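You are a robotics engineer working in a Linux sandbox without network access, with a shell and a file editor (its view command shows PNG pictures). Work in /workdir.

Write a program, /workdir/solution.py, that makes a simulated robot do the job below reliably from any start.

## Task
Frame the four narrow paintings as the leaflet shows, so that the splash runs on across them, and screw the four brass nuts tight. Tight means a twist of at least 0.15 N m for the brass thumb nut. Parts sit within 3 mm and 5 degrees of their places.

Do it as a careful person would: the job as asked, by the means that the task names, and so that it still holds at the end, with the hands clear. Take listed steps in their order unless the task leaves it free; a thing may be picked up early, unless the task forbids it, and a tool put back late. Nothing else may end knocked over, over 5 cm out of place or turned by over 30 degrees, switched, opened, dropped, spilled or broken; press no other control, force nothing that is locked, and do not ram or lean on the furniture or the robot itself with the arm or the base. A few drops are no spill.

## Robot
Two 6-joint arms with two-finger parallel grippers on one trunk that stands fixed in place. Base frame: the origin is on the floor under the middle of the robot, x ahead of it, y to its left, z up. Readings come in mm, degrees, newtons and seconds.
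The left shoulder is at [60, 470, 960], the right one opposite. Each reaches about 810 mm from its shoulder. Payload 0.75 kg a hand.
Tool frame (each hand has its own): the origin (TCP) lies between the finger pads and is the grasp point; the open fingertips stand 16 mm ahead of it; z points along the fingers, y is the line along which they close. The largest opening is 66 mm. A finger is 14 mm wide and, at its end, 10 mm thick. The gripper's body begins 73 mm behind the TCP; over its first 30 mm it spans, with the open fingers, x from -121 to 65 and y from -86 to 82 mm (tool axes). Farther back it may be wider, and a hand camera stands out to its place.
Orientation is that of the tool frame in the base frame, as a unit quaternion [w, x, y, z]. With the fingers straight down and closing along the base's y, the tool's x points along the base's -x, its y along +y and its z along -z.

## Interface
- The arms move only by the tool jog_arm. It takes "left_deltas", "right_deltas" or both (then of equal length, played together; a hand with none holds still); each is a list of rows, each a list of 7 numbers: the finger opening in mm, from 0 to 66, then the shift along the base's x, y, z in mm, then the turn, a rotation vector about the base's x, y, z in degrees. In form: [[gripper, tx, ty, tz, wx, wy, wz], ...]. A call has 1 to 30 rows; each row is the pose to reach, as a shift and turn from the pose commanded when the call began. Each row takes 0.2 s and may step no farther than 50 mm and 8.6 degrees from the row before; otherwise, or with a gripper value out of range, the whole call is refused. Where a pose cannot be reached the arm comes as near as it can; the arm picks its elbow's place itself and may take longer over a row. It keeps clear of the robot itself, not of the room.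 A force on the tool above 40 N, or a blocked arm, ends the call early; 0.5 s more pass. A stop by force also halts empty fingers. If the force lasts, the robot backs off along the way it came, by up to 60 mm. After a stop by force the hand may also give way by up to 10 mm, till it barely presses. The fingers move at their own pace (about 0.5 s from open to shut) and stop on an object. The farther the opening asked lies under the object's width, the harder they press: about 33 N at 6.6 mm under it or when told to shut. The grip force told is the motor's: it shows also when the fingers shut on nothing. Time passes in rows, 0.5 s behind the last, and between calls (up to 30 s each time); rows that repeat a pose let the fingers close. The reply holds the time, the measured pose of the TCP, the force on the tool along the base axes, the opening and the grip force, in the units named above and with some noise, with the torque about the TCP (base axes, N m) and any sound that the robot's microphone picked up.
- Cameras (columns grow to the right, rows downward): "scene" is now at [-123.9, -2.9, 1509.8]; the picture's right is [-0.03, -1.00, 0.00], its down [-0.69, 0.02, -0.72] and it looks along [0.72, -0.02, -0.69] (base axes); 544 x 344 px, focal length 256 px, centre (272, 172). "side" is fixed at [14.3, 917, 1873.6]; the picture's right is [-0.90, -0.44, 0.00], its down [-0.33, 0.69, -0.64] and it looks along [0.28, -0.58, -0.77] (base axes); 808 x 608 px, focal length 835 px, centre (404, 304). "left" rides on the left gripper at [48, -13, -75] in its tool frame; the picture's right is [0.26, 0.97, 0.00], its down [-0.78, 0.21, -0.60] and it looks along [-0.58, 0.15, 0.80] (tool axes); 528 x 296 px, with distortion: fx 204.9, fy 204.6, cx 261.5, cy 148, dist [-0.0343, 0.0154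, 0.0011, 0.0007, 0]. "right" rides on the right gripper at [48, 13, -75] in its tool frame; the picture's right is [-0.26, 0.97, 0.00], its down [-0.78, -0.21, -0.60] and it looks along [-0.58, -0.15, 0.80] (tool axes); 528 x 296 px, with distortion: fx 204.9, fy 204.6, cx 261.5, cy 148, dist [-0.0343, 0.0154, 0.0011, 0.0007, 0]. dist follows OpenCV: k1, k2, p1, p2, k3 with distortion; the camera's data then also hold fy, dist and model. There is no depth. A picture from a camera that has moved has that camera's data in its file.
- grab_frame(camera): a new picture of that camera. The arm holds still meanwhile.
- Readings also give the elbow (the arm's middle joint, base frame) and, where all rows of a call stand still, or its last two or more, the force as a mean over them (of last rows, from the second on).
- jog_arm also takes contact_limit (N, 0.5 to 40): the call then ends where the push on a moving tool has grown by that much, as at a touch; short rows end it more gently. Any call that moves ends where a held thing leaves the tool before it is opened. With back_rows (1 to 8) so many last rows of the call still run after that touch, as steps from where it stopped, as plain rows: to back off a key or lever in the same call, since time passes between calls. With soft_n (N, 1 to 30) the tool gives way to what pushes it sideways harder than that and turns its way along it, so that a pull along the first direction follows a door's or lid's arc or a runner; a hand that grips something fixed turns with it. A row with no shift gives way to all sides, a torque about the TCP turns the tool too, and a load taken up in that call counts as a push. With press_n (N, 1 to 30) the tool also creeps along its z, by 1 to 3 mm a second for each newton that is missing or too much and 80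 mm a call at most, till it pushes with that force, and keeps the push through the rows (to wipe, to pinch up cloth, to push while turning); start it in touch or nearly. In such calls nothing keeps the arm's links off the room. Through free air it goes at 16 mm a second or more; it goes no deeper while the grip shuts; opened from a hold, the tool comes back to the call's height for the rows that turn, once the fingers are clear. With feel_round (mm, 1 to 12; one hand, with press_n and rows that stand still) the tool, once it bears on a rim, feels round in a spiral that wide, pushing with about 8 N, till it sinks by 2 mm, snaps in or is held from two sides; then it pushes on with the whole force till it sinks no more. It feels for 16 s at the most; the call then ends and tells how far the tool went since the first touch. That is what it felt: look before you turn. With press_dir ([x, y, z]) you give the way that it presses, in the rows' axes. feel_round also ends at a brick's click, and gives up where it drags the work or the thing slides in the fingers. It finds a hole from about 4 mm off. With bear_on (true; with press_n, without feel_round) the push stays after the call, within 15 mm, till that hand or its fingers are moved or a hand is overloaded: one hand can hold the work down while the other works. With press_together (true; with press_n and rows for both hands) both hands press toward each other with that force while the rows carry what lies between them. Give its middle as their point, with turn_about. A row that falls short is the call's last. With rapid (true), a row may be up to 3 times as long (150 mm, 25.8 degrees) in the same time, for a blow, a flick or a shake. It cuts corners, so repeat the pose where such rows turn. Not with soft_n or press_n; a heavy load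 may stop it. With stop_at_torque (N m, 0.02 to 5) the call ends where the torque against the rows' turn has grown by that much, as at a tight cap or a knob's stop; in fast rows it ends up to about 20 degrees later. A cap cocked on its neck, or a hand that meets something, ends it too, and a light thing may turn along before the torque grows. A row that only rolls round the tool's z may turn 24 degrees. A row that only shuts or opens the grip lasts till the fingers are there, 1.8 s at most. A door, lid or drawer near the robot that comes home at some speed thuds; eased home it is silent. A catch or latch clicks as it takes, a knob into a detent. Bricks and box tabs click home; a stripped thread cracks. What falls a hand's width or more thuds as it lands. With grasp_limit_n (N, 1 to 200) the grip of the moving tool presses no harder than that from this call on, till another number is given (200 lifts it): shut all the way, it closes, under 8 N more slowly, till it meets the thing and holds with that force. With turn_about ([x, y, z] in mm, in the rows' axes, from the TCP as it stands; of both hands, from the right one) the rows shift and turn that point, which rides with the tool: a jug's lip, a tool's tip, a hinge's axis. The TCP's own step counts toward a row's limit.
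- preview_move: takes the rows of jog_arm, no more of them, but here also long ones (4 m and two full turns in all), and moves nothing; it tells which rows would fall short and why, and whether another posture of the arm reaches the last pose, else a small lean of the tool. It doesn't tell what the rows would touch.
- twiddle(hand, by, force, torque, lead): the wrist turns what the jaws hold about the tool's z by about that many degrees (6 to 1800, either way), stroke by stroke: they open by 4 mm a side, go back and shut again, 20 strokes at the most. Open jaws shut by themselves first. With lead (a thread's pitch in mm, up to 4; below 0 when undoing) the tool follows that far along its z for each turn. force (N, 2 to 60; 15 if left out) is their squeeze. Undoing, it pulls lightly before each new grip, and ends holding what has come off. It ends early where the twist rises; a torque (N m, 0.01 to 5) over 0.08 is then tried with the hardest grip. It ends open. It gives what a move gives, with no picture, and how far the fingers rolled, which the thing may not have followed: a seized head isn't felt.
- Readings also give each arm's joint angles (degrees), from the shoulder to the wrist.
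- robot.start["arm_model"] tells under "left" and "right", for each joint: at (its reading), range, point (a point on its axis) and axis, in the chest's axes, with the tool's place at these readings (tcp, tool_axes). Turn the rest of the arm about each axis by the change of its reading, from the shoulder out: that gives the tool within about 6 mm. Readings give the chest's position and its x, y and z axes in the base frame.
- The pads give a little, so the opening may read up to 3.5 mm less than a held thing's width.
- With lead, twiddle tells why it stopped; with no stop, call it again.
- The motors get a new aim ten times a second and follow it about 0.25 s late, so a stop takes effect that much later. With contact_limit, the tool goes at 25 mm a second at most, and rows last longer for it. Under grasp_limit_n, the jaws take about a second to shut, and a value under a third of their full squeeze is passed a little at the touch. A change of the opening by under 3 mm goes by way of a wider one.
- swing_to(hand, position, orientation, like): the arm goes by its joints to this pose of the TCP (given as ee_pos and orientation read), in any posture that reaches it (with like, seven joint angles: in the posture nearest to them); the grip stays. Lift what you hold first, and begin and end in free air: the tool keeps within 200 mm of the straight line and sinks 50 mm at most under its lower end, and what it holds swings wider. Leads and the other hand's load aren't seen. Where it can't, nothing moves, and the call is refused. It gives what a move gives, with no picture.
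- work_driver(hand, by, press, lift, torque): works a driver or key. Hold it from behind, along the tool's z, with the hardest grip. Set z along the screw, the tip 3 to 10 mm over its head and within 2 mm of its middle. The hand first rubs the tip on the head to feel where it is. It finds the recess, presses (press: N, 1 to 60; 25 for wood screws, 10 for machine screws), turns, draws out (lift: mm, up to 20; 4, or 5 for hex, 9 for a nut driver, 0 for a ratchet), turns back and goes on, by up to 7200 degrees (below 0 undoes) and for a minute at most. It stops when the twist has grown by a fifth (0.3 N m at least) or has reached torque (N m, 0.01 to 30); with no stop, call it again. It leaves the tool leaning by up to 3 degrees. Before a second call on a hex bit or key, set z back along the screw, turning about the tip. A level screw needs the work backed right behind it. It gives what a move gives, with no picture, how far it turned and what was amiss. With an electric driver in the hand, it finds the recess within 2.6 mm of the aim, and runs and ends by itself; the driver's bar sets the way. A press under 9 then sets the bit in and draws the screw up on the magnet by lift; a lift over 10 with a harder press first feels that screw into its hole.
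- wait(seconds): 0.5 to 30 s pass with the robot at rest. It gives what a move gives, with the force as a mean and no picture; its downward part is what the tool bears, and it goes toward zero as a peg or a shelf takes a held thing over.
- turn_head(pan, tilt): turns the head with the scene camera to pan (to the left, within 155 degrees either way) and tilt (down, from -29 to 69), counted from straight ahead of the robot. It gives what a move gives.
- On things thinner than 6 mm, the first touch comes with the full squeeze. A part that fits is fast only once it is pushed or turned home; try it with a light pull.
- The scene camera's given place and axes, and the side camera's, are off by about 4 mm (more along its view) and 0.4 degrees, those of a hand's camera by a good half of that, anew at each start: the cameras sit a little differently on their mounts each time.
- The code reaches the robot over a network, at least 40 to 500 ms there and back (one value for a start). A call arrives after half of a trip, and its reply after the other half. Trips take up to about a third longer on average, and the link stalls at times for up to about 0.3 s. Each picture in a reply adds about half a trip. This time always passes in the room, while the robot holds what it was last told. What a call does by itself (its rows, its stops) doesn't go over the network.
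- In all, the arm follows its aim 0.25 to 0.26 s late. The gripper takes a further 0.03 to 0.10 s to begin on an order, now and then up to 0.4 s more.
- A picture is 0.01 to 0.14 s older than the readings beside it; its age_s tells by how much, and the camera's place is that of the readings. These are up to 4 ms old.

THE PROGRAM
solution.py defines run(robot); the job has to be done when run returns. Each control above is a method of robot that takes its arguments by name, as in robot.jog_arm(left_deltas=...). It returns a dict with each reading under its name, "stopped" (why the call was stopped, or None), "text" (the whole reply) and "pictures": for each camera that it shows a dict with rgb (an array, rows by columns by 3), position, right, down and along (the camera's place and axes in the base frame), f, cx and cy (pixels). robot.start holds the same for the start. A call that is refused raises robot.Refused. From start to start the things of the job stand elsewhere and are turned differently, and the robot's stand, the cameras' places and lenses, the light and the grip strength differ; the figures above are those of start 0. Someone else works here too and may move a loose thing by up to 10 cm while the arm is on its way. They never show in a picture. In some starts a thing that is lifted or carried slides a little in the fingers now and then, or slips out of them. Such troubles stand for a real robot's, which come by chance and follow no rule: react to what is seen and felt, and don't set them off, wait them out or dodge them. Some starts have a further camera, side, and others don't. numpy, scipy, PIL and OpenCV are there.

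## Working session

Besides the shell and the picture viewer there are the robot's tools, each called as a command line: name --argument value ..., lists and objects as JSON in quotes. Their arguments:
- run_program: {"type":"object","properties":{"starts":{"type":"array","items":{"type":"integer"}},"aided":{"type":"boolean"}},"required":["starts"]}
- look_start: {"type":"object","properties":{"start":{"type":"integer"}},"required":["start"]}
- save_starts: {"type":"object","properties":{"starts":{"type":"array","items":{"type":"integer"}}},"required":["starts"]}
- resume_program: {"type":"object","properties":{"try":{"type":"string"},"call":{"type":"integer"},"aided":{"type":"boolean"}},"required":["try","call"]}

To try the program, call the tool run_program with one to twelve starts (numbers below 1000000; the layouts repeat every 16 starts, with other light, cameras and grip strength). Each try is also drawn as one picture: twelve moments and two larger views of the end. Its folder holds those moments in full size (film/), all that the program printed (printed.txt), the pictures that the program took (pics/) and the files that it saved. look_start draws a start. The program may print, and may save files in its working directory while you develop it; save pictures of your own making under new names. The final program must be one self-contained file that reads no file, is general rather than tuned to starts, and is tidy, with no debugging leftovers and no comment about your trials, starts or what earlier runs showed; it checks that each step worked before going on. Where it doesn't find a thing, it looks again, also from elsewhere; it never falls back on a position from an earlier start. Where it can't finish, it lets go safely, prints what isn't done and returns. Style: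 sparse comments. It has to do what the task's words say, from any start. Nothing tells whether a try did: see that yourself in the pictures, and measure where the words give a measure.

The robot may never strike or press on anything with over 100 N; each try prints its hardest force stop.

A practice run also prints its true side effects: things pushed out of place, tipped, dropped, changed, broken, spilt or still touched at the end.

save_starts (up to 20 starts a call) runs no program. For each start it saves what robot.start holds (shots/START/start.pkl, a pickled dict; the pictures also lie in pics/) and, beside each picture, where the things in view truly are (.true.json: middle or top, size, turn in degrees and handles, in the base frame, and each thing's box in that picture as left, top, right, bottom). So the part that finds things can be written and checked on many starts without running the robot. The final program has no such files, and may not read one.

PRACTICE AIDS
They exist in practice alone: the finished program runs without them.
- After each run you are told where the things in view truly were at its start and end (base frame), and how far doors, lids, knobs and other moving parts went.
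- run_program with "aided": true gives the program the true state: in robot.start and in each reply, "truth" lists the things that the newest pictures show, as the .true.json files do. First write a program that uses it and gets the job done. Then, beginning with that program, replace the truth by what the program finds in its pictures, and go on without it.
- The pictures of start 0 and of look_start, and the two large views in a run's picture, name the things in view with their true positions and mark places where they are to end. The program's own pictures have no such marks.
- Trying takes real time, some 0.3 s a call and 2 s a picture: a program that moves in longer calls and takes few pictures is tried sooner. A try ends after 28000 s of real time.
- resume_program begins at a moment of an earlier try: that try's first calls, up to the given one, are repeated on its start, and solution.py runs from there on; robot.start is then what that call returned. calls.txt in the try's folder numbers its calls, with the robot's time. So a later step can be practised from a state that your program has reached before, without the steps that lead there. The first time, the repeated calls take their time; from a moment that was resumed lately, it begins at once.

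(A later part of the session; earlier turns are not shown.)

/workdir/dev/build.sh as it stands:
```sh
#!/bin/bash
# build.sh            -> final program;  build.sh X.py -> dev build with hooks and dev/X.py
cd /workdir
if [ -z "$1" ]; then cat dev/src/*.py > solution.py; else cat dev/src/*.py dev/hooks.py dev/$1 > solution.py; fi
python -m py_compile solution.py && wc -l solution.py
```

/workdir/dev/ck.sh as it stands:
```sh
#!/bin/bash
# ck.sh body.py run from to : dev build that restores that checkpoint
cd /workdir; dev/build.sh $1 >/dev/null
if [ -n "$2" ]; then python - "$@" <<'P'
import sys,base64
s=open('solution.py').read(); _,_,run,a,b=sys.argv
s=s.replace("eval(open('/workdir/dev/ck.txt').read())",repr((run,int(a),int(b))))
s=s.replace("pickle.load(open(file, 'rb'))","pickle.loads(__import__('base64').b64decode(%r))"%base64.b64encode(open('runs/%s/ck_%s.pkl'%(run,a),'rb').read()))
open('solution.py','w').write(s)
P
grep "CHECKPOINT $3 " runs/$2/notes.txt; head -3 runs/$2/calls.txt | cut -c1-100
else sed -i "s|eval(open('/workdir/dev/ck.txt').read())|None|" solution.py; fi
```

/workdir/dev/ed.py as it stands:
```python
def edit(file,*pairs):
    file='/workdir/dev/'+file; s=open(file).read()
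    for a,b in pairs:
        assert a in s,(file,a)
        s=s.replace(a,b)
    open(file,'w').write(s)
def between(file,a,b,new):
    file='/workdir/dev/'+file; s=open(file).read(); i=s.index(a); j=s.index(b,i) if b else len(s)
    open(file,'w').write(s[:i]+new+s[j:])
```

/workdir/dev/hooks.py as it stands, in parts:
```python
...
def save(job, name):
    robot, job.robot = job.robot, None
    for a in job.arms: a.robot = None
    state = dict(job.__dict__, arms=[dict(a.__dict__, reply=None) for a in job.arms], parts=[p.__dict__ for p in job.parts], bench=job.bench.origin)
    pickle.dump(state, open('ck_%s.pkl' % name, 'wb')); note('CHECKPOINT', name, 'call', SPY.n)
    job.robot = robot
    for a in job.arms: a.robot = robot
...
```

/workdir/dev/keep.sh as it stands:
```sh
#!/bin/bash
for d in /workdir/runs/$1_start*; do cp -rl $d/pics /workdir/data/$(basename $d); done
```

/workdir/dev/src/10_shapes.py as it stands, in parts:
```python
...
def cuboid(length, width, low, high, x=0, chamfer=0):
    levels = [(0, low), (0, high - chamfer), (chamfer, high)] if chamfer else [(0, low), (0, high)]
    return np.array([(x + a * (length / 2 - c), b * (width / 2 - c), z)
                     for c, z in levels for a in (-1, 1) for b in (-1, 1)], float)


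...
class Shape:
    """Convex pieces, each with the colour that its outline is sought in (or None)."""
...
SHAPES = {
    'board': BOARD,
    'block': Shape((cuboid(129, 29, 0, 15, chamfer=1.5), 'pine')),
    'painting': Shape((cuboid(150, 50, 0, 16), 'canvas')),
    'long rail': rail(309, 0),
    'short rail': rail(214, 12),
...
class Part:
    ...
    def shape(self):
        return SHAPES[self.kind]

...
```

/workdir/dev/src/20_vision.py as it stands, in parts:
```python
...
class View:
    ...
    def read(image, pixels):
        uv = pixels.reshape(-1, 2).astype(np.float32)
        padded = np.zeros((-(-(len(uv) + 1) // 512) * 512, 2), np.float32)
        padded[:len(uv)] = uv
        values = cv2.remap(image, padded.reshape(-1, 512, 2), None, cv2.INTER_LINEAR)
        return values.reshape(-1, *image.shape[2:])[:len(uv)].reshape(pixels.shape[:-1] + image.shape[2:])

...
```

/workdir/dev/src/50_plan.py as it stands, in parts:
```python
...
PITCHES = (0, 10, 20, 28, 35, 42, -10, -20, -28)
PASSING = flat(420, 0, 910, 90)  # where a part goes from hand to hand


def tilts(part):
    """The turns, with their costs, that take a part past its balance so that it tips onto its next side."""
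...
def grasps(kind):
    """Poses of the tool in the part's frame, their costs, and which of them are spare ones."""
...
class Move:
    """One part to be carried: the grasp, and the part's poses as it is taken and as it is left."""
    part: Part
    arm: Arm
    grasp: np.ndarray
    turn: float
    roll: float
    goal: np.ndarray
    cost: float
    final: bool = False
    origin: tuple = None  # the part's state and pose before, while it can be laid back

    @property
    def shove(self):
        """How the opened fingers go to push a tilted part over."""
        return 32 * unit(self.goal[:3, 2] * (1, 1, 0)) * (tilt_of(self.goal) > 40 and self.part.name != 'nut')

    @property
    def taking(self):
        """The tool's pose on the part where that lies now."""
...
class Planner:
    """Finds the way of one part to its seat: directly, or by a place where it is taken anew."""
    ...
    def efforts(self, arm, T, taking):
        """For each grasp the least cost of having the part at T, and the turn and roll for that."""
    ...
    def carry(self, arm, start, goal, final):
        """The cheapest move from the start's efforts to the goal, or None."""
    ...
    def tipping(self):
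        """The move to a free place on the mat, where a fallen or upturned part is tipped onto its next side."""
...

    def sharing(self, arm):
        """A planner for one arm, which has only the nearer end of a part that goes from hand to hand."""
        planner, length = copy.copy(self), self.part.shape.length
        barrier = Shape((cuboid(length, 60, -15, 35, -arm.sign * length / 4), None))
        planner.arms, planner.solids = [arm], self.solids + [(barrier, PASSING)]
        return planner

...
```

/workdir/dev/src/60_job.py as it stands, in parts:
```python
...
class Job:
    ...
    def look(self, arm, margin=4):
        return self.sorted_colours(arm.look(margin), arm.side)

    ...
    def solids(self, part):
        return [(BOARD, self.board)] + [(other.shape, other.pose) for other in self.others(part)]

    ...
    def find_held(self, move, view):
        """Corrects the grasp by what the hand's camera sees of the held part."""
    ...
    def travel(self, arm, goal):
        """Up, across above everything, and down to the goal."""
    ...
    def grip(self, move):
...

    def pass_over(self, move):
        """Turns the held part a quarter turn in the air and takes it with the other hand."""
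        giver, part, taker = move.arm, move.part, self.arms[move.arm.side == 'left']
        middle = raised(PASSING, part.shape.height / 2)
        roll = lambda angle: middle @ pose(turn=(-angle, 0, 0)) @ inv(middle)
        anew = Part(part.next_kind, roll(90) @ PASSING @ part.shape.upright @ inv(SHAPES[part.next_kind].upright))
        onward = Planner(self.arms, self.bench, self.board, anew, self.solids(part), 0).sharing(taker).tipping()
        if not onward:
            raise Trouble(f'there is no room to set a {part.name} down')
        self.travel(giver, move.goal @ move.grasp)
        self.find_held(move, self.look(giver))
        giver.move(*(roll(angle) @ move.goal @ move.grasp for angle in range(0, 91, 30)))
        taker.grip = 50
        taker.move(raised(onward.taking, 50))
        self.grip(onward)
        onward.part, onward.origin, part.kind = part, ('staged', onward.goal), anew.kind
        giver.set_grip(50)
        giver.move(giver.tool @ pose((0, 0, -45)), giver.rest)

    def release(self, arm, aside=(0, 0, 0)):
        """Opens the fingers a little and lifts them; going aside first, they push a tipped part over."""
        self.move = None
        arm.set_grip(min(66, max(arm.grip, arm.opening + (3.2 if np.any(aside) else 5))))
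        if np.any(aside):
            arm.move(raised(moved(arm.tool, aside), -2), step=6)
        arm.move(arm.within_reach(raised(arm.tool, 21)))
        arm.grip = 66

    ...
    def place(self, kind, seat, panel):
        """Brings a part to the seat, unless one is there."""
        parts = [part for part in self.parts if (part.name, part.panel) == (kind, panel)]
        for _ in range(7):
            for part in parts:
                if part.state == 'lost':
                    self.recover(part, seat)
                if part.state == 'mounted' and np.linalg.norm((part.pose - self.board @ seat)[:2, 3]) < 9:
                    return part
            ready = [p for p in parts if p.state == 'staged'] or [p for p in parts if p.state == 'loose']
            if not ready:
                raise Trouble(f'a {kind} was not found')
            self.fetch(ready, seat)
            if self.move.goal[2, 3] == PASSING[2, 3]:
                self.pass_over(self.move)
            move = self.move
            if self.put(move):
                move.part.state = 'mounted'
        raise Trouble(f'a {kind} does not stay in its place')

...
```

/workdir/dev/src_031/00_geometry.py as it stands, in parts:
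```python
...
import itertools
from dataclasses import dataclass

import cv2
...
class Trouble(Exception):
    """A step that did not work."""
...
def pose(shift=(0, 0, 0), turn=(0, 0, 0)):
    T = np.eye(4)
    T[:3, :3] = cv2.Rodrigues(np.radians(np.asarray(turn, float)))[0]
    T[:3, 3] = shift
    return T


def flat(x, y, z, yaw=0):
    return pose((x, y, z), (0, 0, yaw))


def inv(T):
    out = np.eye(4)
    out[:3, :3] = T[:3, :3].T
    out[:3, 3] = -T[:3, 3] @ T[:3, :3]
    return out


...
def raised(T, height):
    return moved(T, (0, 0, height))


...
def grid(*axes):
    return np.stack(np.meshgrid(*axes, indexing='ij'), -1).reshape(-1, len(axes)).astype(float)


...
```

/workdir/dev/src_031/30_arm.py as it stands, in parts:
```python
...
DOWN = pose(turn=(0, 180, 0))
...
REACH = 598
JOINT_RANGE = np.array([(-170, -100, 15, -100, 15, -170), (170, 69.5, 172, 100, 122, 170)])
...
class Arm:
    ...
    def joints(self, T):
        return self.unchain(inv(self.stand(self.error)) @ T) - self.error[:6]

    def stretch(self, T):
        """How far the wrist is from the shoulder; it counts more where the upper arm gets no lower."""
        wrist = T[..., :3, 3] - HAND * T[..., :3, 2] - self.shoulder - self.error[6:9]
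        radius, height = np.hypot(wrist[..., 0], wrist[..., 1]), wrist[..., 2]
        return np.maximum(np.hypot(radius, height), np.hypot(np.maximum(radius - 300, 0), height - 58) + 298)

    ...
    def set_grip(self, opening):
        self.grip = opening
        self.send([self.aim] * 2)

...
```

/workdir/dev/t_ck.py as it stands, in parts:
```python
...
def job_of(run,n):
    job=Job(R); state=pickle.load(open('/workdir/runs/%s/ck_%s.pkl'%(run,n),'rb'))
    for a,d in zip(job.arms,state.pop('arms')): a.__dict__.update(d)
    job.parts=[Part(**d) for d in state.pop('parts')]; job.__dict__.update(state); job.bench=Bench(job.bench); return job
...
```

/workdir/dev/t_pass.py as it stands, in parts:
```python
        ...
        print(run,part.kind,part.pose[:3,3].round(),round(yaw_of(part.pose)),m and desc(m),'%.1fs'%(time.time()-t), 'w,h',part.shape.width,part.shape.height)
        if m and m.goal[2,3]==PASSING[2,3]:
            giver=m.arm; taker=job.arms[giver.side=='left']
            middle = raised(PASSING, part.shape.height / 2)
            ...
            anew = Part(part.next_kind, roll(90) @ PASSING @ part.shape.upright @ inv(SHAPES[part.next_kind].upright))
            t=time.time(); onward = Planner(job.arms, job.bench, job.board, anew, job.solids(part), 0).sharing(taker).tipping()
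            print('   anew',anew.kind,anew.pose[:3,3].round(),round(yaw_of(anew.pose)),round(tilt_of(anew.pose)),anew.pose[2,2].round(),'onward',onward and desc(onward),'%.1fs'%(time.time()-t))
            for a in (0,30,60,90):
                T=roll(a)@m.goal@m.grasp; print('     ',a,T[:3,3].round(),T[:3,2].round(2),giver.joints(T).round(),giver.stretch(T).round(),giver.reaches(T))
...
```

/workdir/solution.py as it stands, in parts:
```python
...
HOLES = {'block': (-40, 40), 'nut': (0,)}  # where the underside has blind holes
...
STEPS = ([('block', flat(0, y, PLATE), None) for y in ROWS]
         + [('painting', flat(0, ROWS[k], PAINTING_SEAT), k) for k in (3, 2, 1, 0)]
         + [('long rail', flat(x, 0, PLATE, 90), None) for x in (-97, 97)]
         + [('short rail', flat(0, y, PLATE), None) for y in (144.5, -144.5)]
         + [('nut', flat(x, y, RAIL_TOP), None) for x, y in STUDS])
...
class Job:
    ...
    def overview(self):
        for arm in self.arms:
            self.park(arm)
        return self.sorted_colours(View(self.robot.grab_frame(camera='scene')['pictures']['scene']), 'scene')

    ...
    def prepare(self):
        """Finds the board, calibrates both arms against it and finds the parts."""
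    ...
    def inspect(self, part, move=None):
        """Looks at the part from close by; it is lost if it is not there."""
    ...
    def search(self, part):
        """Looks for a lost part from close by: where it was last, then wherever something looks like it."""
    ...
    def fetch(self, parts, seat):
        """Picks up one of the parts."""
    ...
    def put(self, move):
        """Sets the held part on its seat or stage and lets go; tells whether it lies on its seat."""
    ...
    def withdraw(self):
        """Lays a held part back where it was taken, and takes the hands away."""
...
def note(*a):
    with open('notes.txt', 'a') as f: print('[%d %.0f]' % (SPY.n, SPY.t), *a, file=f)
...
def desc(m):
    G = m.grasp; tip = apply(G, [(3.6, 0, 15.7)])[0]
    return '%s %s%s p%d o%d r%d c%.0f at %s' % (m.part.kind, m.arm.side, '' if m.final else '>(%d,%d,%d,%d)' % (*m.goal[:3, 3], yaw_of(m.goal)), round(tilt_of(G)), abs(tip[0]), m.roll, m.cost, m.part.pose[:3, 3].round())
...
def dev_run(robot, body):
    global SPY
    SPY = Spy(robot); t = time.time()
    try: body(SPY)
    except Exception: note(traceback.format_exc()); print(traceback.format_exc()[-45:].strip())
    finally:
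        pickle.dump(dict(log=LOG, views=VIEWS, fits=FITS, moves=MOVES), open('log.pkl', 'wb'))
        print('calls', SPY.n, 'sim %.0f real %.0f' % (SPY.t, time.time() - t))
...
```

```bash
cd /workdir; cat > dev/t_pass2.py <<'E'
exec(open('dev/t_ck.py').read())
res=[]
jobs=[job_of('031_start%d'%s,0) for s in (112,113,117,118,125)]
arms=[a for j in jobs for a in j.arms]
def hold(arm,P,off,pitch,ang):
    T=flat(0,0,0,0)@DOWN@pose((off,0,0),(0,-pitch,0))@pose((0,0,-15))
    return pose(P)@pose(turn=(0,-ang,0))@flat(0,0,0,-90*arm.sign)@T
print(hold(arms[0],(420,0,920),114,10,90).round(2))
for x in range(340,481,20):
  for z in range(900,1101,25):
    for al in (60,70,80,90):
        worst=1e9
        for arm in arms:
            Ts=[hold(arm,(x,0,z),off,p,a) for off in (50,114) for p in (0,10,20) for a in (0,al/3,2*al/3,al,al-90)]
            Ts+=[hold(arm,(x,0,z),off,p,al)@pose((0,0,-45)) for off in (50,114) for p in (0,20)]
            Ts+=[hold(arm,(x,0,z),off,p,al-90)@pose((0,0,-45)) for off in (50,114) for p in (0,20)]
            Ts=np.array(Ts); q=arm.joints(Ts)
            worst=min(worst,(q-JOINT_RANGE[0]).min(),(JOINT_RANGE[1]-q).min(),(REACH-arm.stretch(Ts)).min()/2)
        res.append((round(worst,1),x,z,al))
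print(sorted(res)[::-1][:25])
E
timeout 500 python dev/t_pass2.py
```

```text
[[  0.17   0.     0.98 405.23]
 [  0.98   0.    -0.17 116.6 ]
 [ -0.     1.    -0.   920.  ]
 [  0.     0.     0.     1.  ]]
[(np.float64(-9.2), 340, 900, 60), (np.float64(-10.2), 340, 950, 70), (np.float64(-12.8), 340, 925, 60), (np.float64(-14.0), 340, 925, 70), (np.float64(-15.3), 360, 950, 70), (np.float64(-16.0), 340, 975, 80), (np.float64(-16.1), 360, 900, 60), (np.float64(-16.9), 340, 975, 70), (np.float64(-16.9), 340, 950, 60), (np.float64(-17.1), 360, 925, 70), (np.float64(-17.3), 340, 900, 70), (np.float64(-18.3), 340, 1000, 80), (np.float64(-18.5), 340, 950, 80), (np.float64(-19.2), 360, 975, 80), (np.float64(-19.6), 360, 925, 60), (np.float64(-20.1), 380, 925, 70), (np.float64(-20.3), 340, 1025, 90), (np.float64(-20.5), 360, 900, 70), (np.float64(-20.6), 340, 925, 80), (np.float64(-21.2), 380, 950, 70), (np.float64(-21.7), 340, 1000, 90), (np.float64(-21.8), 360, 950, 80), (np.float64(-22.3), 380, 975, 80), (np.float64(-22.3), 360, 975, 70), (np.float64(-22.4), 340, 900, 80)]
```

```bash
cd /workdir; cat > dev/t_pass2.py <<'E'
exec(open('dev/t_ck.py').read())
res=[]
jobs=[job_of('031_start%d'%s,0) for s in (112,117,125)]
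def tool(off,pitch,ang,sign): return pose(turn=(0,-ang,0))@flat(0,0,0,-90*sign)@DOWN@pose((off,0,0),(0,-pitch,0))@pose((0,0,-15))
G={(s,al):np.array([tool(off,p,a,s)@pose((0,0,-b)) for off in (50,114) for p in (0,10,20) for a,b in ((al/3,0),(al/2,0),(2*al/3,0),(al,0),(al,45))]) for s in (1,-1) for al in (70,80,90)}
K={(s,al):np.array([tool(off,p,al-90,s)@pose((0,0,-b)) for off in (50,114) for p in (10,) for b in (0,45)]) for s in (1,-1) for al in (70,80,90)}
def margin(arm,Ts):
    q=arm.joints(Ts); return min((q-JOINT_RANGE[0]).min(),(JOINT_RANGE[1]-q).min(),(REACH-arm.stretch(Ts)).min()/2)
for x,y,z,yaw in grid(range(380,521,20),range(-150,1,30),range(880,1021,35),range(0,41,10)):
    for al in (70,80,90):
        w=1e9
        for j in jobs[:1]:
            for g,t in (j.arms,j.arms[::-1]):
                P=flat(x,y*g.sign,z,yaw*g.sign); w=min(w,margin(g,P@G[g.sign,al]),margin(t,P@K[t.sign,al]))
        res.append((round(float(w),1),x,y,z,yaw,al))
for al in (70,80,90): print(np.array(sorted(r for r in res if r[-1]==al)[::-1][:8]))
E
timeout 500 python dev/t_pass2.py
```

```text
[[  9.8 380.  -60.  880.   20.   70. ]
 [  4.4 380.  -60.  915.   20.   70. ]
 [  4.2 380.  -60.  950.   10.   70. ]
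 [  3.8 380.  -60.  915.   10.   70. ]
 [  3.7 380.  -90.  880.   10.   70. ]
 [  3.3 380.  -90.  915.   10.   70. ]
 [  2.2 400.  -60.  880.   20.   70. ]
 [  2.1 400.  -90.  880.   10.   70. ]]
[[  8.2 380.  -60.  915.   20.   80. ]
 [  7.3 380.  -30.  915.   20.   80. ]
 [  6.8 400.  -60.  915.   20.   80. ]
 [  6.3 380.  -30.  880.   20.   80. ]
 [  6.  380.  -60.  950.   20.   80. ]
 [  4.8 380.    0.  880.   20.   80. ]
 [  4.5 400.  -30.  915.   20.   80. ]
 [  4.1 400.  -30.  880.   20.   80. ]]
[[  6.8 380.    0.  915.   30.   90. ]
 [  5.6 400.    0.  915.   30.   90. ]
 [  2.4 380.  -60.  950.   20.   90. ]
 [  1.9 380.  -30.  985.   20.   90. ]
 [  1.9 380.  -60.  915.   20.   90. ]
 [  1.5 380.  -30.  950.   20.   90. ]
 [  1.3 380.    0.  880.   30.   90. ]
 [  1.1 380.    0.  950.   30.   90. ]]
```

```bash
cd /workdir; python -c "
from PIL import Image
Image.open('start0/pics/000_side.png').crop((200,0,808,500)).resize((608,500)).save('pics/m.png')"
```

```text
(no output)
```

View /workdir/pics/m.png

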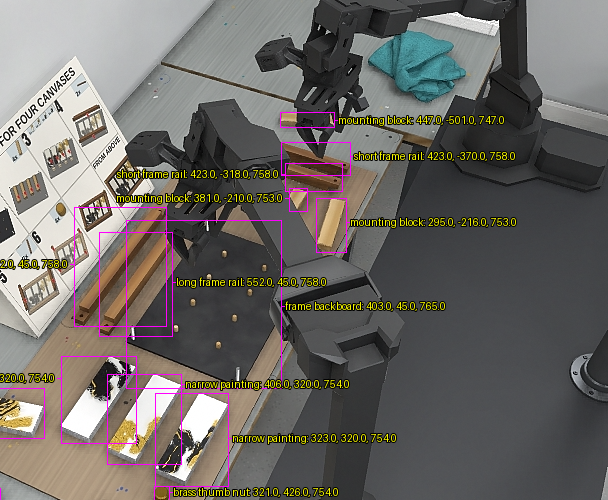

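```bash
cd /workdir; python - <<'E'
exec(open('dev/ed.py').read())
edit('src/50_plan.py',
("PASSING = flat(420, 0, 910, 90)  # where a part goes from hand to hand\n", '''

def meeting(giver):
    """Where a part goes from hand to hand; its x points to the left hand."""
    return flat(395, 0, 920, 90 + 30 * giver.sign)
'''),
("    final: bool = False\n", "    final: bool = False\n    passed: bool = False  # whether the other hand takes the part at the goal\n"))
between('src/50_plan.py','    def sharing(self, arm):',None,'''    def sharing(self, arm, T):
        """A planner for one arm, which leans outward and has only its own end of a part that is handed over at T."""
        planner, length = copy.copy(self), self.part.shape.length
        barrier = Shape((cuboid(length, 60, -15, 35, -arm.sign * length / 4), None))
        planner.arms, planner.solids = [arm], self.solids + [(barrier, T)]
        planner.whims = np.where(abs(grasps(self.kind)[0][:, 2, 0] + 0.17) < 0.2, 0, np.inf)
        return planner

    def righting(self):
        """The next move of a part that does not lie right; one too wide to be tipped goes from hand to hand."""
        moves = [self.sharing(arm, meeting(arm)).carry(arm, self.efforts(arm, self.part.pose, True), meeting(arm), False)
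                 for arm in self.arms if not tilts(self.part)]
        move = min(filter(None, moves), key=lambda move: move.cost, default=None)
        return replace(move, passed=True) if move else self.tipping()

''')
edit('src/00_geometry.py',("import dataclass\n","import dataclass, replace\n"))
between('src/60_job.py','    def pass_over(self, move):','    def release(','''    def pass_over(self, move):
        """Turns the held part a quarter turn in the air and takes it with the other hand."""
        giver, part, taker = move.arm, move.part, self.arms[move.arm.side == 'left']
        place = meeting(giver)
        middle = raised(place, part.shape.height / 2)
        roll = lambda angle: middle @ pose(turn=(-angle, 0, 0)) @ inv(middle)
        anew = Part(part.next_kind, roll(90) @ place @ part.shape.upright @ inv(SHAPES[part.next_kind].upright))
        onward = Planner(self.arms, self.bench, self.board, anew, self.solids(part), 0).sharing(taker, place).tipping()
        if not onward:
            raise Trouble(f'there is no room to set a {part.name} down')
        self.travel(giver, move.goal @ move.grasp)
        self.find_held(move, self.look(giver))
        giver.move(*(roll(angle) @ move.goal @ move.grasp for angle in range(0, 91, 15)))
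        taker.grip = 50
        try:
            taker.move(raised(onward.taking, 45))
            self.grip(onward)
        except Trouble:
            self.release(taker)
            self.move = move
            raise
        onward.part, onward.origin, part.kind = part, ('staged', onward.goal), anew.kind
        giver.set_grip(50)
        giver.move(giver.tool @ pose((0, 0, -45)), giver.rest)

''')
edit('src/60_job.py',("if self.move.goal[2, 3] == PASSING[2, 3]:","if self.move.passed:"))
E
sed -i 's/m.goal\[2,3\]==PASSING\[2,3\]:/m.passed:/; s/giver=m.arm;/giver=m.arm; PASSING=meeting(giver);/; s/sharing(taker)/sharing(taker,PASSING)/; s/for a in (0,30,60,90):/for a in (0,45,90):/' dev/t_pass.py
timeout 500 python dev/t_pass.py | grep -v "anew.*R>\|back.*True" | cut -c1-150 | head -60
```

```text
031_start112 fallen long rail [556.  42. 746.] 90 L>(395,0,920,119) p10 o114 r0 c5 0.1s w,h 24.0 20.0
      0 [338.  98. 945.] [ 0.09 -0.15 -0.98] [50. 16. 92.  8. 65. -9.] 475.0 True
      45 [329.  93. 941.] [ 0.69  0.2  -0.7 ] [ 70.  21.  96. -44.  71.  29.] 446.0 True
      90 [325.  91. 930.] [ 0.94  0.34 -0.  ] [ 78.  40.  96. -77.  98.  47.] 468.0 True
      taking [452. -98. 947.] [-0.09  0.15 -0.98] [ 0.49 -0.85 -0.17] [ 42.  37.  58.   7.  82. -83.]
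031_start112 fallen long rail [605.  43. 746.] 90 L>(395,0,920,119) p20 o114 r-10 c9 0.1s w,h 24.0 20.0
      0 [337. 100. 946.] [ 0.17 -0.3  -0.94] [ 49.  10. 102.  10.  50. -11.] 445.0 True
      45 [327.  95. 941.] [ 0.75  0.04 -0.66] [ 70.  15. 106. -51.  60.  36.] 409.0 True
      90 [323.  93. 930.] [ 0.98  0.17 -0.  ] [ 79.  36. 106. -84.  92.  52.] 437.0 True
      taking [452. -98. 947.] [-0.09  0.15 -0.98] [ 0.49 -0.85 -0.17] [ 42.  37.  58.   7.  82. -83.]
031_start112 fallen short rail [ 429. -375.  746.] 0 R>(395,0,920,59) p10 o68 r0 c2 0.1s w,h 24.0 20.0
   anew short rail [395.   0. 918.] 60 0 1.0 onward L>(427,322,746,0) p10 o68 r0 c1 0.3s
      0 [361. -58. 945.] [ 0.09  0.15 -0.98] [56. 25. 78. -1. 65. -9.] 510.0 True
      45 [352. -53. 941.] [ 0.69 -0.2  -0.7 ] [ 74.  30.  81. -50.  72.  21.] 497.0 True
      90 [348. -51. 930.] [ 0.94 -0.34 -0.  ] [ 81.  48.  80. -86.  96.  35.] 516.0 True
      taking [429.  58. 947.] [-0.09 -0.15 -0.98] [ 0.49  0.85 -0.17] [ 42.  40.  51.  16.  88. -76.]
031_start112 fallen short rail [ 429. -324.  746.] 0 R>(395,0,920,59) p10 o68 r0 c2 0.1s w,h 24.0 20.0
   anew short rail [395.   0. 918.] 60 0 1.0 onward L>(427,322,746,0) p10 o68 r0 c1 0.3s
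      0 [361. -58. 945.] [ 0.09  0.15 -0.98] [56. 25. 78. -1. 65. -9.] 510.0 True
      45 [352. -53. 941.] [ 0.69 -0.2  -0.7 ] [ 74.  30.  81. -50.  72.  21.] 497.0 True
      90 [348. -51. 930.] [ 0.94 -0.34 -0.  ] [ 81.  48.  80. -86.  96.  35.] 516.0 True
      taking [429.  58. 947.] [-0.09 -0.15 -0.98] [ 0.49  0.85 -0.17] [ 42.  40.  51.  16.  88. -76.]
031_start113 upturned block [ 311. -256.  746.] 87 R>(395,0,920,59) p0 o50 r0 c2 0.1s w,h 29.0 15.000000000000004
   anew fallen block [395.   0. 913.] 60 0 1.0 onward L>(453,390,751,0) p20 o50 r0 c9 2.1s
      0 [372. -40. 940.] [ 0.  0. -1.] [53. 36. 60.  2. 83. -8.] 552.0 True
      45 [364. -36. 936.] [ 0.61 -0.35 -0.71] [ 70.  40.  65. -43.  86.  15.] 541.0 True
      90 [361. -34. 928.] [ 0.87 -0.5  -0.  ] [ 76.  56.  63. -80. 104.  29.] 557.0 True
      taking [421.  45. 948.] [-0.17 -0.3  -0.94] [ 0.47  0.81 -0.34] [ 42.  41.  52.  24.  83. -77.]
031_start113 upturned block [ 579. -244.  746.] 119 R>(395,0,920,59) p0 o50 r0 c2 0.1s w,h 29.0 15.000000000000004
   anew fallen block [395.   0. 913.] 60 0 1.0 onward L>(453,390,751,0) p20 o50 r0 c9 1.9s
      0 [372. -40. 940.] [ 0.  0. -1.] [53. 36. 60.  2. 83. -8.] 552.0 True
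      45 [364. -36. 936.] [ 0.61 -0.35 -0.71] [ 70.  40.  65. -43.  86.  15.] 541.0 True
      90 [361. -34. 928.] [ 0.87 -0.5  -0.  ] [ 76.  56.  63. -80. 104.  29.] 557.0 True
      taking [421.  45. 948.] [-0.17 -0.3  -0.94] [ 0.47  0.81 -0.34] [ 42.  41.  52.  24.  83. -77.]
031_start113 fallen block [ 311. -256.  746.] 87 R>(293,-258,751,-90) p10 o0 r0 c6 2.2s w,h 15.0 29.0
031_start113 fallen block [ 579. -244.  746.] 119 R>(554,-258,751,90) p10 o0 r0 c5 2.2s w,h 15.0 29.0
031_start117 upturned long rail [550.   3. 746.] 91 L>(476,308,753,-59) p20 o114 r0 c10 4.1s w,h 20.0 24.0
031_start117 upturned long rail [600.   4. 746.] 90 L>(419,335,753,-30) p20 o114 r15 c15 4.2s w,h 20.0 24.0
031_start118 fallen short rail [ 429. -363.  746.] 0 R>(395,0,920,59) p10 o68 r0 c2 0.1s w,h 24.0 20.0
   anew short rail [395.   0. 918.] 60 0 1.0 onward L>(424,311,746,0) p20 o68 r0 c2 0.3s
      0 [361. -58. 945.] [ 0.09  0.15 -0.98] [ 52.  23.  80.   5.  66. -10.] 505.0 True
      45 [352. -53. 941.] [ 0.69 -0.2  -0.7 ] [ 71.  28.  84. -45.  72.  22.] 488.0 True
      90 [348. -51. 930.] [ 0.94 -0.34 -0.  ] [ 78.  46.  83. -81.  96.  37.] 507.0 True
      taking [430.  61. 948.] [-0.17 -0.3  -0.94] [ 0.47  0.81 -0.34] [ 40.  41.  51.  22.  86. -78.]
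031_start118 fallen short rail [ 367. -459.  740.] 173 R>(395,0,920,59) p0 o68 r5 c5 0.1s w,h 24.0 20.0
   anew short rail [395.   0. 918.] 60 0 1.0 onward L>(424,311,746,0) p20 o68 r0 c2 0.3s
      0 [363. -56. 944.] [ 0.  0. -1.] [53. 31. 67.  3. 81. -9.] 537.0 True
      45 [354. -51. 940.] [ 0.61 -0.35 -0.71] [ 70.  35.  72. -41.  85.  17.] 525.0 True
      90 [351. -49. 930.] [ 0.87 -0.5  -0.  ] [ 77.  52.  71. -77. 104.  31.] 541.0 True
      taking [430.  61. 948.] [-0.17 -0.3  -0.94] [ 0.47  0.81 -0.34] [ 40.  41.  51.  22.  86. -78.]
031_start125 fallen long rail [610.  46. 746.] 90 L>(395,0,920,119) p20 o114 r-10 c9 0.1s w,h 24.0 20.0
      0 [337. 100. 946.] [ 0.17 -0.3  -0.94] [ 53.  11. 101.   1.  50.  -5.] 447.0 True
      45 [327.  95. 941.] [ 0.75  0.04 -0.66] [ 74.  17. 104. -59.  61.  41.] 417.0 True
      90 [323.  93. 930.] [ 0.98  0.17 -0.  ] [ 82.  37. 104. -91.  92.  56.] 446.0 True
      taking [450. -96. 946.] [-0.  0. -1.] [ 0.5  -0.87 -0.  ] [ 45.  38.  55.  -1.  85. -75.]
031_start125 fallen long rail [658.  48. 746.] 90 None 0.0s w,h 24.0 20.0
031_start125 fallen short rail [ 426. -453.  740.] 61 R>(395,0,920,59) p10 o68 r0 c2 0.1s w,h 24.0 20.0
   anew short rail [395.   0. 918.] 60 0 1.0 onward L>(449,296,746,0) p10 o68 r0 c2 0.4s
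      0 [361. -58. 945.] [ 0.09  0.15 -0.98] [55. 24. 79.  0. 65. -6.] 507.0 True
      45 [352. -53. 941.] [ 0.69 -0.2  -0.7 ] [ 73.  30.  82. -49.  72.  25.] 493.0 True
```

```bash
cd /workdir; cat > dev/p_v.py <<'E'
# parts turned over on purpose, then put right and mounted
def force_tip(job, name, rng):
    parts = [p for p in job.parts if p.kind == name and p.state == 'loose']
    if not parts: return
    part = parts[rng.integers(len(parts))]; seat = next(s for k, s, _ in STEPS if k == name)
    global tilts; keep = tilts; note('TRIAL', name); holes = dict(HOLES)
    try:
        if name == 'block':
            HOLES.clear(); part.kind = 'upturned block'; job.plan = lambda parts, seat, seen=(): job.planner(parts[0]).righting()
            job.inspect = lambda part, move=None: True
            for k in range(2):
                job.fetch([part], seat); note('forced', desc(job.move))
                if job.move.passed: job.pass_over(job.move)
                job.put(job.move)
        else:
            tilts = lambda part: [((47, 0, 0), 0)]
            job.plan = lambda parts, seat, seen=(): job.planner(parts[0]).tipping()
            job.fetch([part], seat); note('forced', desc(job.move)); job.put(job.move)
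    except Trouble as t: note('TROUBLE forced', t); job.withdraw()
    finally: tilts = keep; del job.plan; HOLES.update(holes); job.__dict__.pop('inspect', None)
    part.state, part.kind = 'lost', name
    return part
def body(robot):
    job = Job(robot); job.prepare(); save(job, 0); rng = np.random.default_rng(1)
    for n in (10, 0, 8):
        part = force_tip(job, STEPS[n][0], rng)
        others = [p for p in job.parts if p.name == part.name and p is not part]
        try:
            job.search(part); note('SEARCHED', part.kind, part.state)
            for k in range(3):
                if part.kind == part.name: break
                job.fetch([part], STEPS[n][1]); note('righting', desc(job.move))
                if job.move.passed: job.pass_over(job.move); note('PASSED'); job.robot.grab_frame(camera='scene')
                job.put(job.move)
            job.inspect(part); note('RIGHTED', part.kind, part.state)
        except Trouble as t: note('TROUBLE', t); job.withdraw()
        save(job, n + 1)
    job.withdraw(); job.overview()
def run(robot): dev_run(robot, body)
E
sed -i "s/; job.robot.grab_frame(camera='scene')//" dev/p_v.py; dev/ck.sh p_v.py; python -m py_compile solution.py
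```

```text
(no output)
```

run_program --starts '[116,119]' --aided true

```text
start 116: the program ran to its end; ended at 216 s after 79 calls; force stops 1, the hardest at 40 N; side effects: none; picture: runs/032_start116/film.png
truly, at the start (base frame, mm): frame backboard middle [403.0, -5.0, 765.0], turned -90.0 degrees; mounting block middle [313.0, -260.0, 753.0], turned -90.0 degrees; narrow painting middle [489.0, 270.0, 754.0], turned 0.0 degrees; mounting block middle [356.0, -243.0, 753.0], turned 91.0 degrees; narrow painting middle [323.0, 270.0, 754.0], turned -180.0 degrees; mounting block middle [528.0, -244.0, 753.0], turned 65.0 degrees; narrow painting middle [654.0, 362.0, 753.0], turned 77.0 degrees; mounting block middle [482.0, -529.0, 747.0], turned -160.0 degrees; narrow painting middle [406.0, 270.0, 754.0], turned 0.0 degrees; long frame rail middle [552.0, -5.0, 758.0], turned -90.0 degrees; short frame rail middle [423.0, -368.0, 758.0], turned 0.0 degrees; long frame rail middle [602.0, -5.0, 758.0], turned -90.0 degrees; short frame rail middle [423.0, -420.0, 758.0], turned 0.0 degrees; brass thumb nut middle [566.0, 176.0, 754.0], turned 170.0 degrees; brass thumb nut middle [614.0, 244.0, 754.0], turned 31.0 degrees; brass thumb nut middle [271.0, 426.0, 754.0], turned 42.0 degrees
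truly, at the end (base frame, mm): frame backboard middle [403.0, -5.0, 765.0], turned -90.0 degrees; mounting block middle [313.0, -260.0, 753.0], turned -90.0 degrees; narrow painting middle [489.0, 270.0, 754.0], turned 0.0 degrees; mounting block middle [362.0, -242.0, 753.0], turned 90.0 degrees; narrow painting middle [323.0, 270.0, 754.0], turned -180.0 degrees; mounting block middle [528.0, -244.0, 753.0], turned 65.0 degrees; narrow painting middle [654.0, 362.0, 753.0], turned 77.0 degrees; mounting block middle [482.0, -529.0, 747.0], turned -160.0 degrees; narrow painting middle [406.0, 270.0, 754.0], turned 0.0 degrees; long frame rail middle [552.0, -5.0, 758.0], turned -90.0 degrees; short frame rail middle [423.0, -368.0, 758.0], turned 0.0 degrees; long frame rail middle [602.0, -5.0, 758.0], turned -90.0 degrees; short frame rail middle [423.0, -420.0, 758.0], turned 0.0 degrees; brass thumb nut middle [566.0, 176.0, 754.0], turned 170.0 degrees; brass thumb nut middle [614.0, 244.0, 754.0], turned 31.0 degrees; brass thumb nut middle [271.0, 426.0, 754.0], turned 42.0 degrees
calls 79 sim 215 real 403

start 119: the program ran to its end; ended at 291 s after 144 calls; force stops 0; side effects: none; picture: runs/032_start119/film.png
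truly, at the start (base frame, mm): frame backboard middle [403.0, -55.0, 765.0], turned -90.0 degrees; mounting block middle [313.0, -310.0, 753.0], turned -90.0 degrees; narrow painting middle [489.0, 220.0, 754.0], turned 0.0 degrees; mounting block middle [411.0, -318.0, 753.0], turned -48.0 degrees; narrow painting middle [323.0, 220.0, 754.0], turned -180.0 degrees; mounting block middle [392.0, -582.0, 747.0], turned -32.0 degrees; narrow painting middle [484.0, 462.0, 748.0], turned 121.0 degrees; mounting block middle [599.0, -342.0, 753.0], turned 59.0 degrees; narrow painting middle [406.0, 220.0, 754.0], turned 0.0 degrees; long frame rail middle [543.0, 111.0, 758.0], turned 88.0 degrees; short frame rail middle [423.0, -418.0, 758.0], turned 0.0 degrees; long frame rail middle [602.0, -55.0, 758.0], turned -90.0 degrees; short frame rail middle [423.0, -470.0, 758.0], turned 0.0 degrees; brass thumb nut middle [739.0, 263.0, 748.0], turned -7.0 degrees; brass thumb nut middle [592.0, 136.0, 754.0], turned 116.0 degrees; brass thumb nut middle [508.0, 362.0, 754.0], turned 165.0 degrees
truly, at the end (base frame, mm): frame backboard middle [403.0, -55.0, 765.0], turned -90.0 degrees; mounting block middle [486.0, -285.0, 761.0], turned -30.0 degrees; narrow painting middle [489.0, 220.0, 754.0], turned 0.0 degrees; mounting block middle [411.0, -318.0, 753.0], turned -48.0 degrees; narrow painting middle [323.0, 220.0, 754.0], turned -180.0 degrees; mounting block middle [392.0, -582.0, 747.0], turned -32.0 degrees; narrow painting middle [484.0, 462.0, 748.0], turned 121.0 degrees; mounting block middle [599.0, -342.0, 753.0], turned 59.0 degrees; narrow painting middle [406.0, 220.0, 754.0], turned 0.0 degrees; long frame rail middle [543.0, 111.0,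 758.0], turned 88.0 degrees; short frame rail middle [423.0, -418.0, 758.0], turned 0.0 degrees; long frame rail middle [602.0, -55.0, 758.0], turned -90.0 degrees; short frame rail middle [395.0, -486.0, 756.0], turned 6.0 degrees; brass thumb nut middle [739.0, 263.0, 748.0], turned -7.0 degrees; brass thumb nut middle [592.0, 136.0, 754.0], turned 116.0 degrees; brass thumb nut middle [508.0, 362.0, 754.0], turned 165.0 degrees
calls 144 sim 290 real 616
```

```bash
cd /workdir; dev/keep.sh 032; for s in 116 119; do echo == $s; grep -v "  fit\|spread\|^\[.*\] cal\|first\|rival" runs/032_start$s/notes.txt | cut -c1-170 | head -70; done
```

```text
== 116
[4 6] frame [396.  -2. 746.   0.] 0.66 [401.  -1. 745.] m0.98
[41 76] CHECKPOINT 0 call 41
[41 76] TRIAL short rail
[43 104] seen short rail [ 420. -417.  758.] y-0 t1 m1.00 e1.00
[43 104]   => True short rail y0 true [ 423 -420  758] y0 t0
[43 104] TROUBLE forced no short rail can be reached
[48 113] try short rail [ 322. -408.  746.]
[50 116] seen short rail [ 346. -416.  757.] y-0 t1 m0.53 e0.45
[50 116]   => False short rail y175 true [ 423 -420  758] y0 t0
[50 116] seen short rail [ 420. -416.  758.] y-0 t0 m0.81 e0.80
[50 116]   => True short rail y0 true [ 423 -420  758] y0 t0
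[50 116] SEARCHED short rail staged
[52 130] seen short rail [ 420. -416.  758.] y-0 t0 m1.00 e1.00
[52 130]   => True short rail y0 true [ 423 -420  758] y0 t0
[52 130] RIGHTED short rail staged
[52 130] CHECKPOINT 11 call 52
[52 130] TRIAL block
[54 134] seen upturned block [ 311. -250.  750.] y90 t0 m0.93 e0.91
[54 134]   => True upturned block y90 true [ 313 -260  753] y-90 t0
[55 137] STOP jog_arm stopped in row 5 (right hand): the force on the tool passed its limit at 40 N (the readings are from after the stop); the commanded pose is now the 
[55 137] TROUBLE forced the right arm stopped in row 5 (right hand): the force on the tool passed its limit at 40 N (the readings are from after the stop); the commanded 
[61 148] seen block [ 310. -254.  752.] y90 t0 m0.98 e0.98
[61 148] face 0.90 [0.03 0.02]
[61 148]   => True block y90 true [ 313 -260  753] y-90 t0
[61 148] seen block [ 359. -237.  753.] y90 t0 m0.84 e0.48
[61 148]   => False block y91 true [ 362 -242  753] y90 t0
[61 148] SEARCHED block staged
[63 151] seen block [ 311. -253.  751.] y90 t0 m0.99 e0.99
[63 151] face 0.89 [0.03 0.02]
[63 151]   => True block y89 true [ 313 -260  753] y-90 t0
[63 151] seen block [ 359. -234.  752.] y90 t0 m0.90 e0.91
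[63 151] face 0.83 [0.06 0.04]
[63 151]   => True block y89 true [ 362 -242  753] y90 t0
[63 151] RIGHTED block staged
[63 151] CHECKPOINT 1 call 63
[63 151] TRIAL long rail
[65 159] seen long rail [599.  -1. 758.] y90 t0 m0.99 e0.98
[65 159]   => True long rail y89 true [602  -5 758] y-90 t0
[65 159] TROUBLE forced no long rail can be reached
[70 170] try long rail [544.  -5. 770.]
[72 175] seen long rail [544.  -5. 781.] y90 t8 m0.86 e0.76
[72 175]   => False long rail y77 true [552  -5 758] y-90 t0
[72 175] seen long rail [566.  42. 759.] y171 t2 m0.27 e0.21
[72 175]   => False long rail y77 true [552  -5 758] y-90 t0
[72 175] seen long rail [570.  -2. 758.] y10 t1 m0.18 e0.13
[72 175]   => False long rail y77 true [552  -5 758] y-90 t0
[72 175] seen long rail [601.  -1. 758.] y90 t0 m0.97 e0.86
[72 175]   => True long rail y89 true [602  -5 758] y-90 t0
[72 175] SEARCHED long rail staged
[74 207] seen long rail [600.  -1. 757.] y90 t1 m0.99 e0.99
[74 207]   => True long rail y90 true [602  -5 758] y-90 t0
[74 207] RIGHTED long rail staged
[74 207] CHECKPOINT 9 call 74
== 119
[4 6] frame [400. -49. 746.   0.] 0.52 [404. -50. 746.] m0.93
[41 66] CHECKPOINT 0 call 41
[41 66] TRIAL short rail
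[43 94] seen short rail [ 423. -465.  758.] y-0 t1 m0.87 e0.84
[43 94]   => True short rail y0 true [ 423 -470  758] y0 t0
[45 99] seen short rail [ 423. -464.  757.] y0 t0 m0.88 e0.87
[45 99]   => True short rail y0 true [ 423 -470  758] y0 t0
[47 102] grip 19.2 [-0.8  0.4 -0.6]
[47 102] forced short rail right>(394,-450,753,0) p10 o67 r0 c5 at [ 423. -464.  745.]
[56 116] seen fallen short rail [ 394. -482.  757.] y6 t1 m0.93 e0.92
[56 116]   => True fallen short rail y5 true [ 394 -487  756] y6 t90
[56 116] seen block [ 392. -574.  748.] y146 t1 m0.66 e0.54
[56 116]   => False block y146 true [ 392 -582  747] y-32 t0
[56 116] SEARCHED fallen short rail staged
[56 116] plan fallen short rail right>(395,0,920,59) p10 o68 r0 c3 at [ 394. -481.  747.]
[58 120] seen fallen short rail [ 394. -482.  755.] y6 t1 m0.96 e0.95
[58 120]   => True fallen short rail y5 true [ 394 -487  756] y6 t90
[58 120] seen block [ 394. -576.  745.] y145 t1 m0.67 e0.59
[58 120]   => False block y146 true [ 392 -582  747] y-32 t0
[58 120] plan fallen short rail right>(395,0,920,59) p10 o68 r0 c3 at [ 394. -482.  745.]
[60 124] seen fallen short rail [ 394. -482.  756.] y6 t1 m0.97 e0.96
[60 124]   => True fallen short rail y5 true [ 394 -487  756] y6 t90
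[62 127] grip 23.0 [ 0.1  0.9 -0.7]
[62 127] righting fallen short rail right>(395,0,920,59) p10 o68 r0 c3 at [ 394. -482.  746.]
[62 127] TROUBLE there is no room to set a short rail down
[69 140] CHECKPOINT 11 call 69
[69 140] TRIAL block
[71 143] seen upturned block [ 314. -299.  749.] y90 t0 m0.87 e0.85
[71 143]   => True upturned block y89 true [ 313 -310  753] y-90 t0
[73 147] grip 28.4 [-0.6 -0.6 -1. ]
[73 147] forced upturned block right>(395,0,920,59) p0 o49 r0 c3 at [ 314. -299.  742.]
[79 164] grip 15.2 [ 0.9 -0.4 -1.3]
[91 193] seen block [335. 360. 754.] y-1 t0 m1.00 e0.97
[91 193]   => True block y0 true [335 355 753] y179 t180
[93 196] grip 28.0 [-0.9  1.  -1.7]
[93 196] forced block left>(394,350,746,0) p0 o26 r0 c0 at [335. 360. 747.]
[101 207] seen block [396. 350. 754.] y-0 t0 m1.00 e0.99
[101 207] face 0.89 [1.57 1.8 ]
[101 207]   => True upturned block y0 true [395 346 753] y180 t180
[101 207] SEARCHED upturned block staged
[101 207] plan upturned block left>(395,0,920,-60) p0 o50 r0 c2 at [396. 350. 747.]
[103 209] seen upturned block [396. 350. 754.] y-0 t0 m1.00 e0.99
[103 209] face -0.88 [1.47 2.04]
[103 209]   => True upturned block y0 true [395 346 753] y180 t180
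[103 209] plan upturned block left>(395,0,920,-60) p0 o50 r0 c2 at [396. 350. 746.]
[105 211] seen upturned block [396. 350. 753.] y-0 t0 m0.98 e0.97
[105 211] face -0.76 [1.86 1.77]
[105 211]   => True upturned block y0 true [395 346 753] y180 t180
[107 214] grip 28.8 [ 0.4 -2.  -0.3]
[107 214] righting upturned block left>(395,0,920,-60) p0 o50 r0 c2 at [396. 350. 746.]
[113 231] grip 13.9 [ 1.7 -1.1 -1.7]
[115 237] PASSED
[122 248] plan NONE
[124 252] seen fallen block [ 486. -280.  760.] y-30 t1 m0.99 e0.98
[124 252] face -0.01 []
[124 252]   => True fallen block y-30 true [ 486 -285  761] y-30 t90
[124 252] plan NONE
[124 252] TROUBLE no block can be reached
[128 260] CHECKPOINT 1 call 128
[128 260] TRIAL long rail
[130 267] seen long rail [543. 116. 758.] y88 t1 m0.97 e0.97
[130 267]   => True long rail y88 true [543 111 758] y88 t0
[130 267] seen painting [489. 224. 753.] y90 t0 m0.90 e0.92
[130 267]   => True painting y89 true [489 220 754] y0 t0
[130 267] TROUBLE forced no long rail can be reached
[135 278] try long rail [504.  96. 785.]
[137 282] seen long rail [543. 116. 758.] y88 t1 m0.97 e0.93
[137 282]   => True long rail y88 true [543 111 758] y88 t0
[137 282] seen painting [489. 225. 753.] y90 t0 m0.96 e0.97
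[137 282]   => True painting y89 true [489 220 754] y0 t0
```

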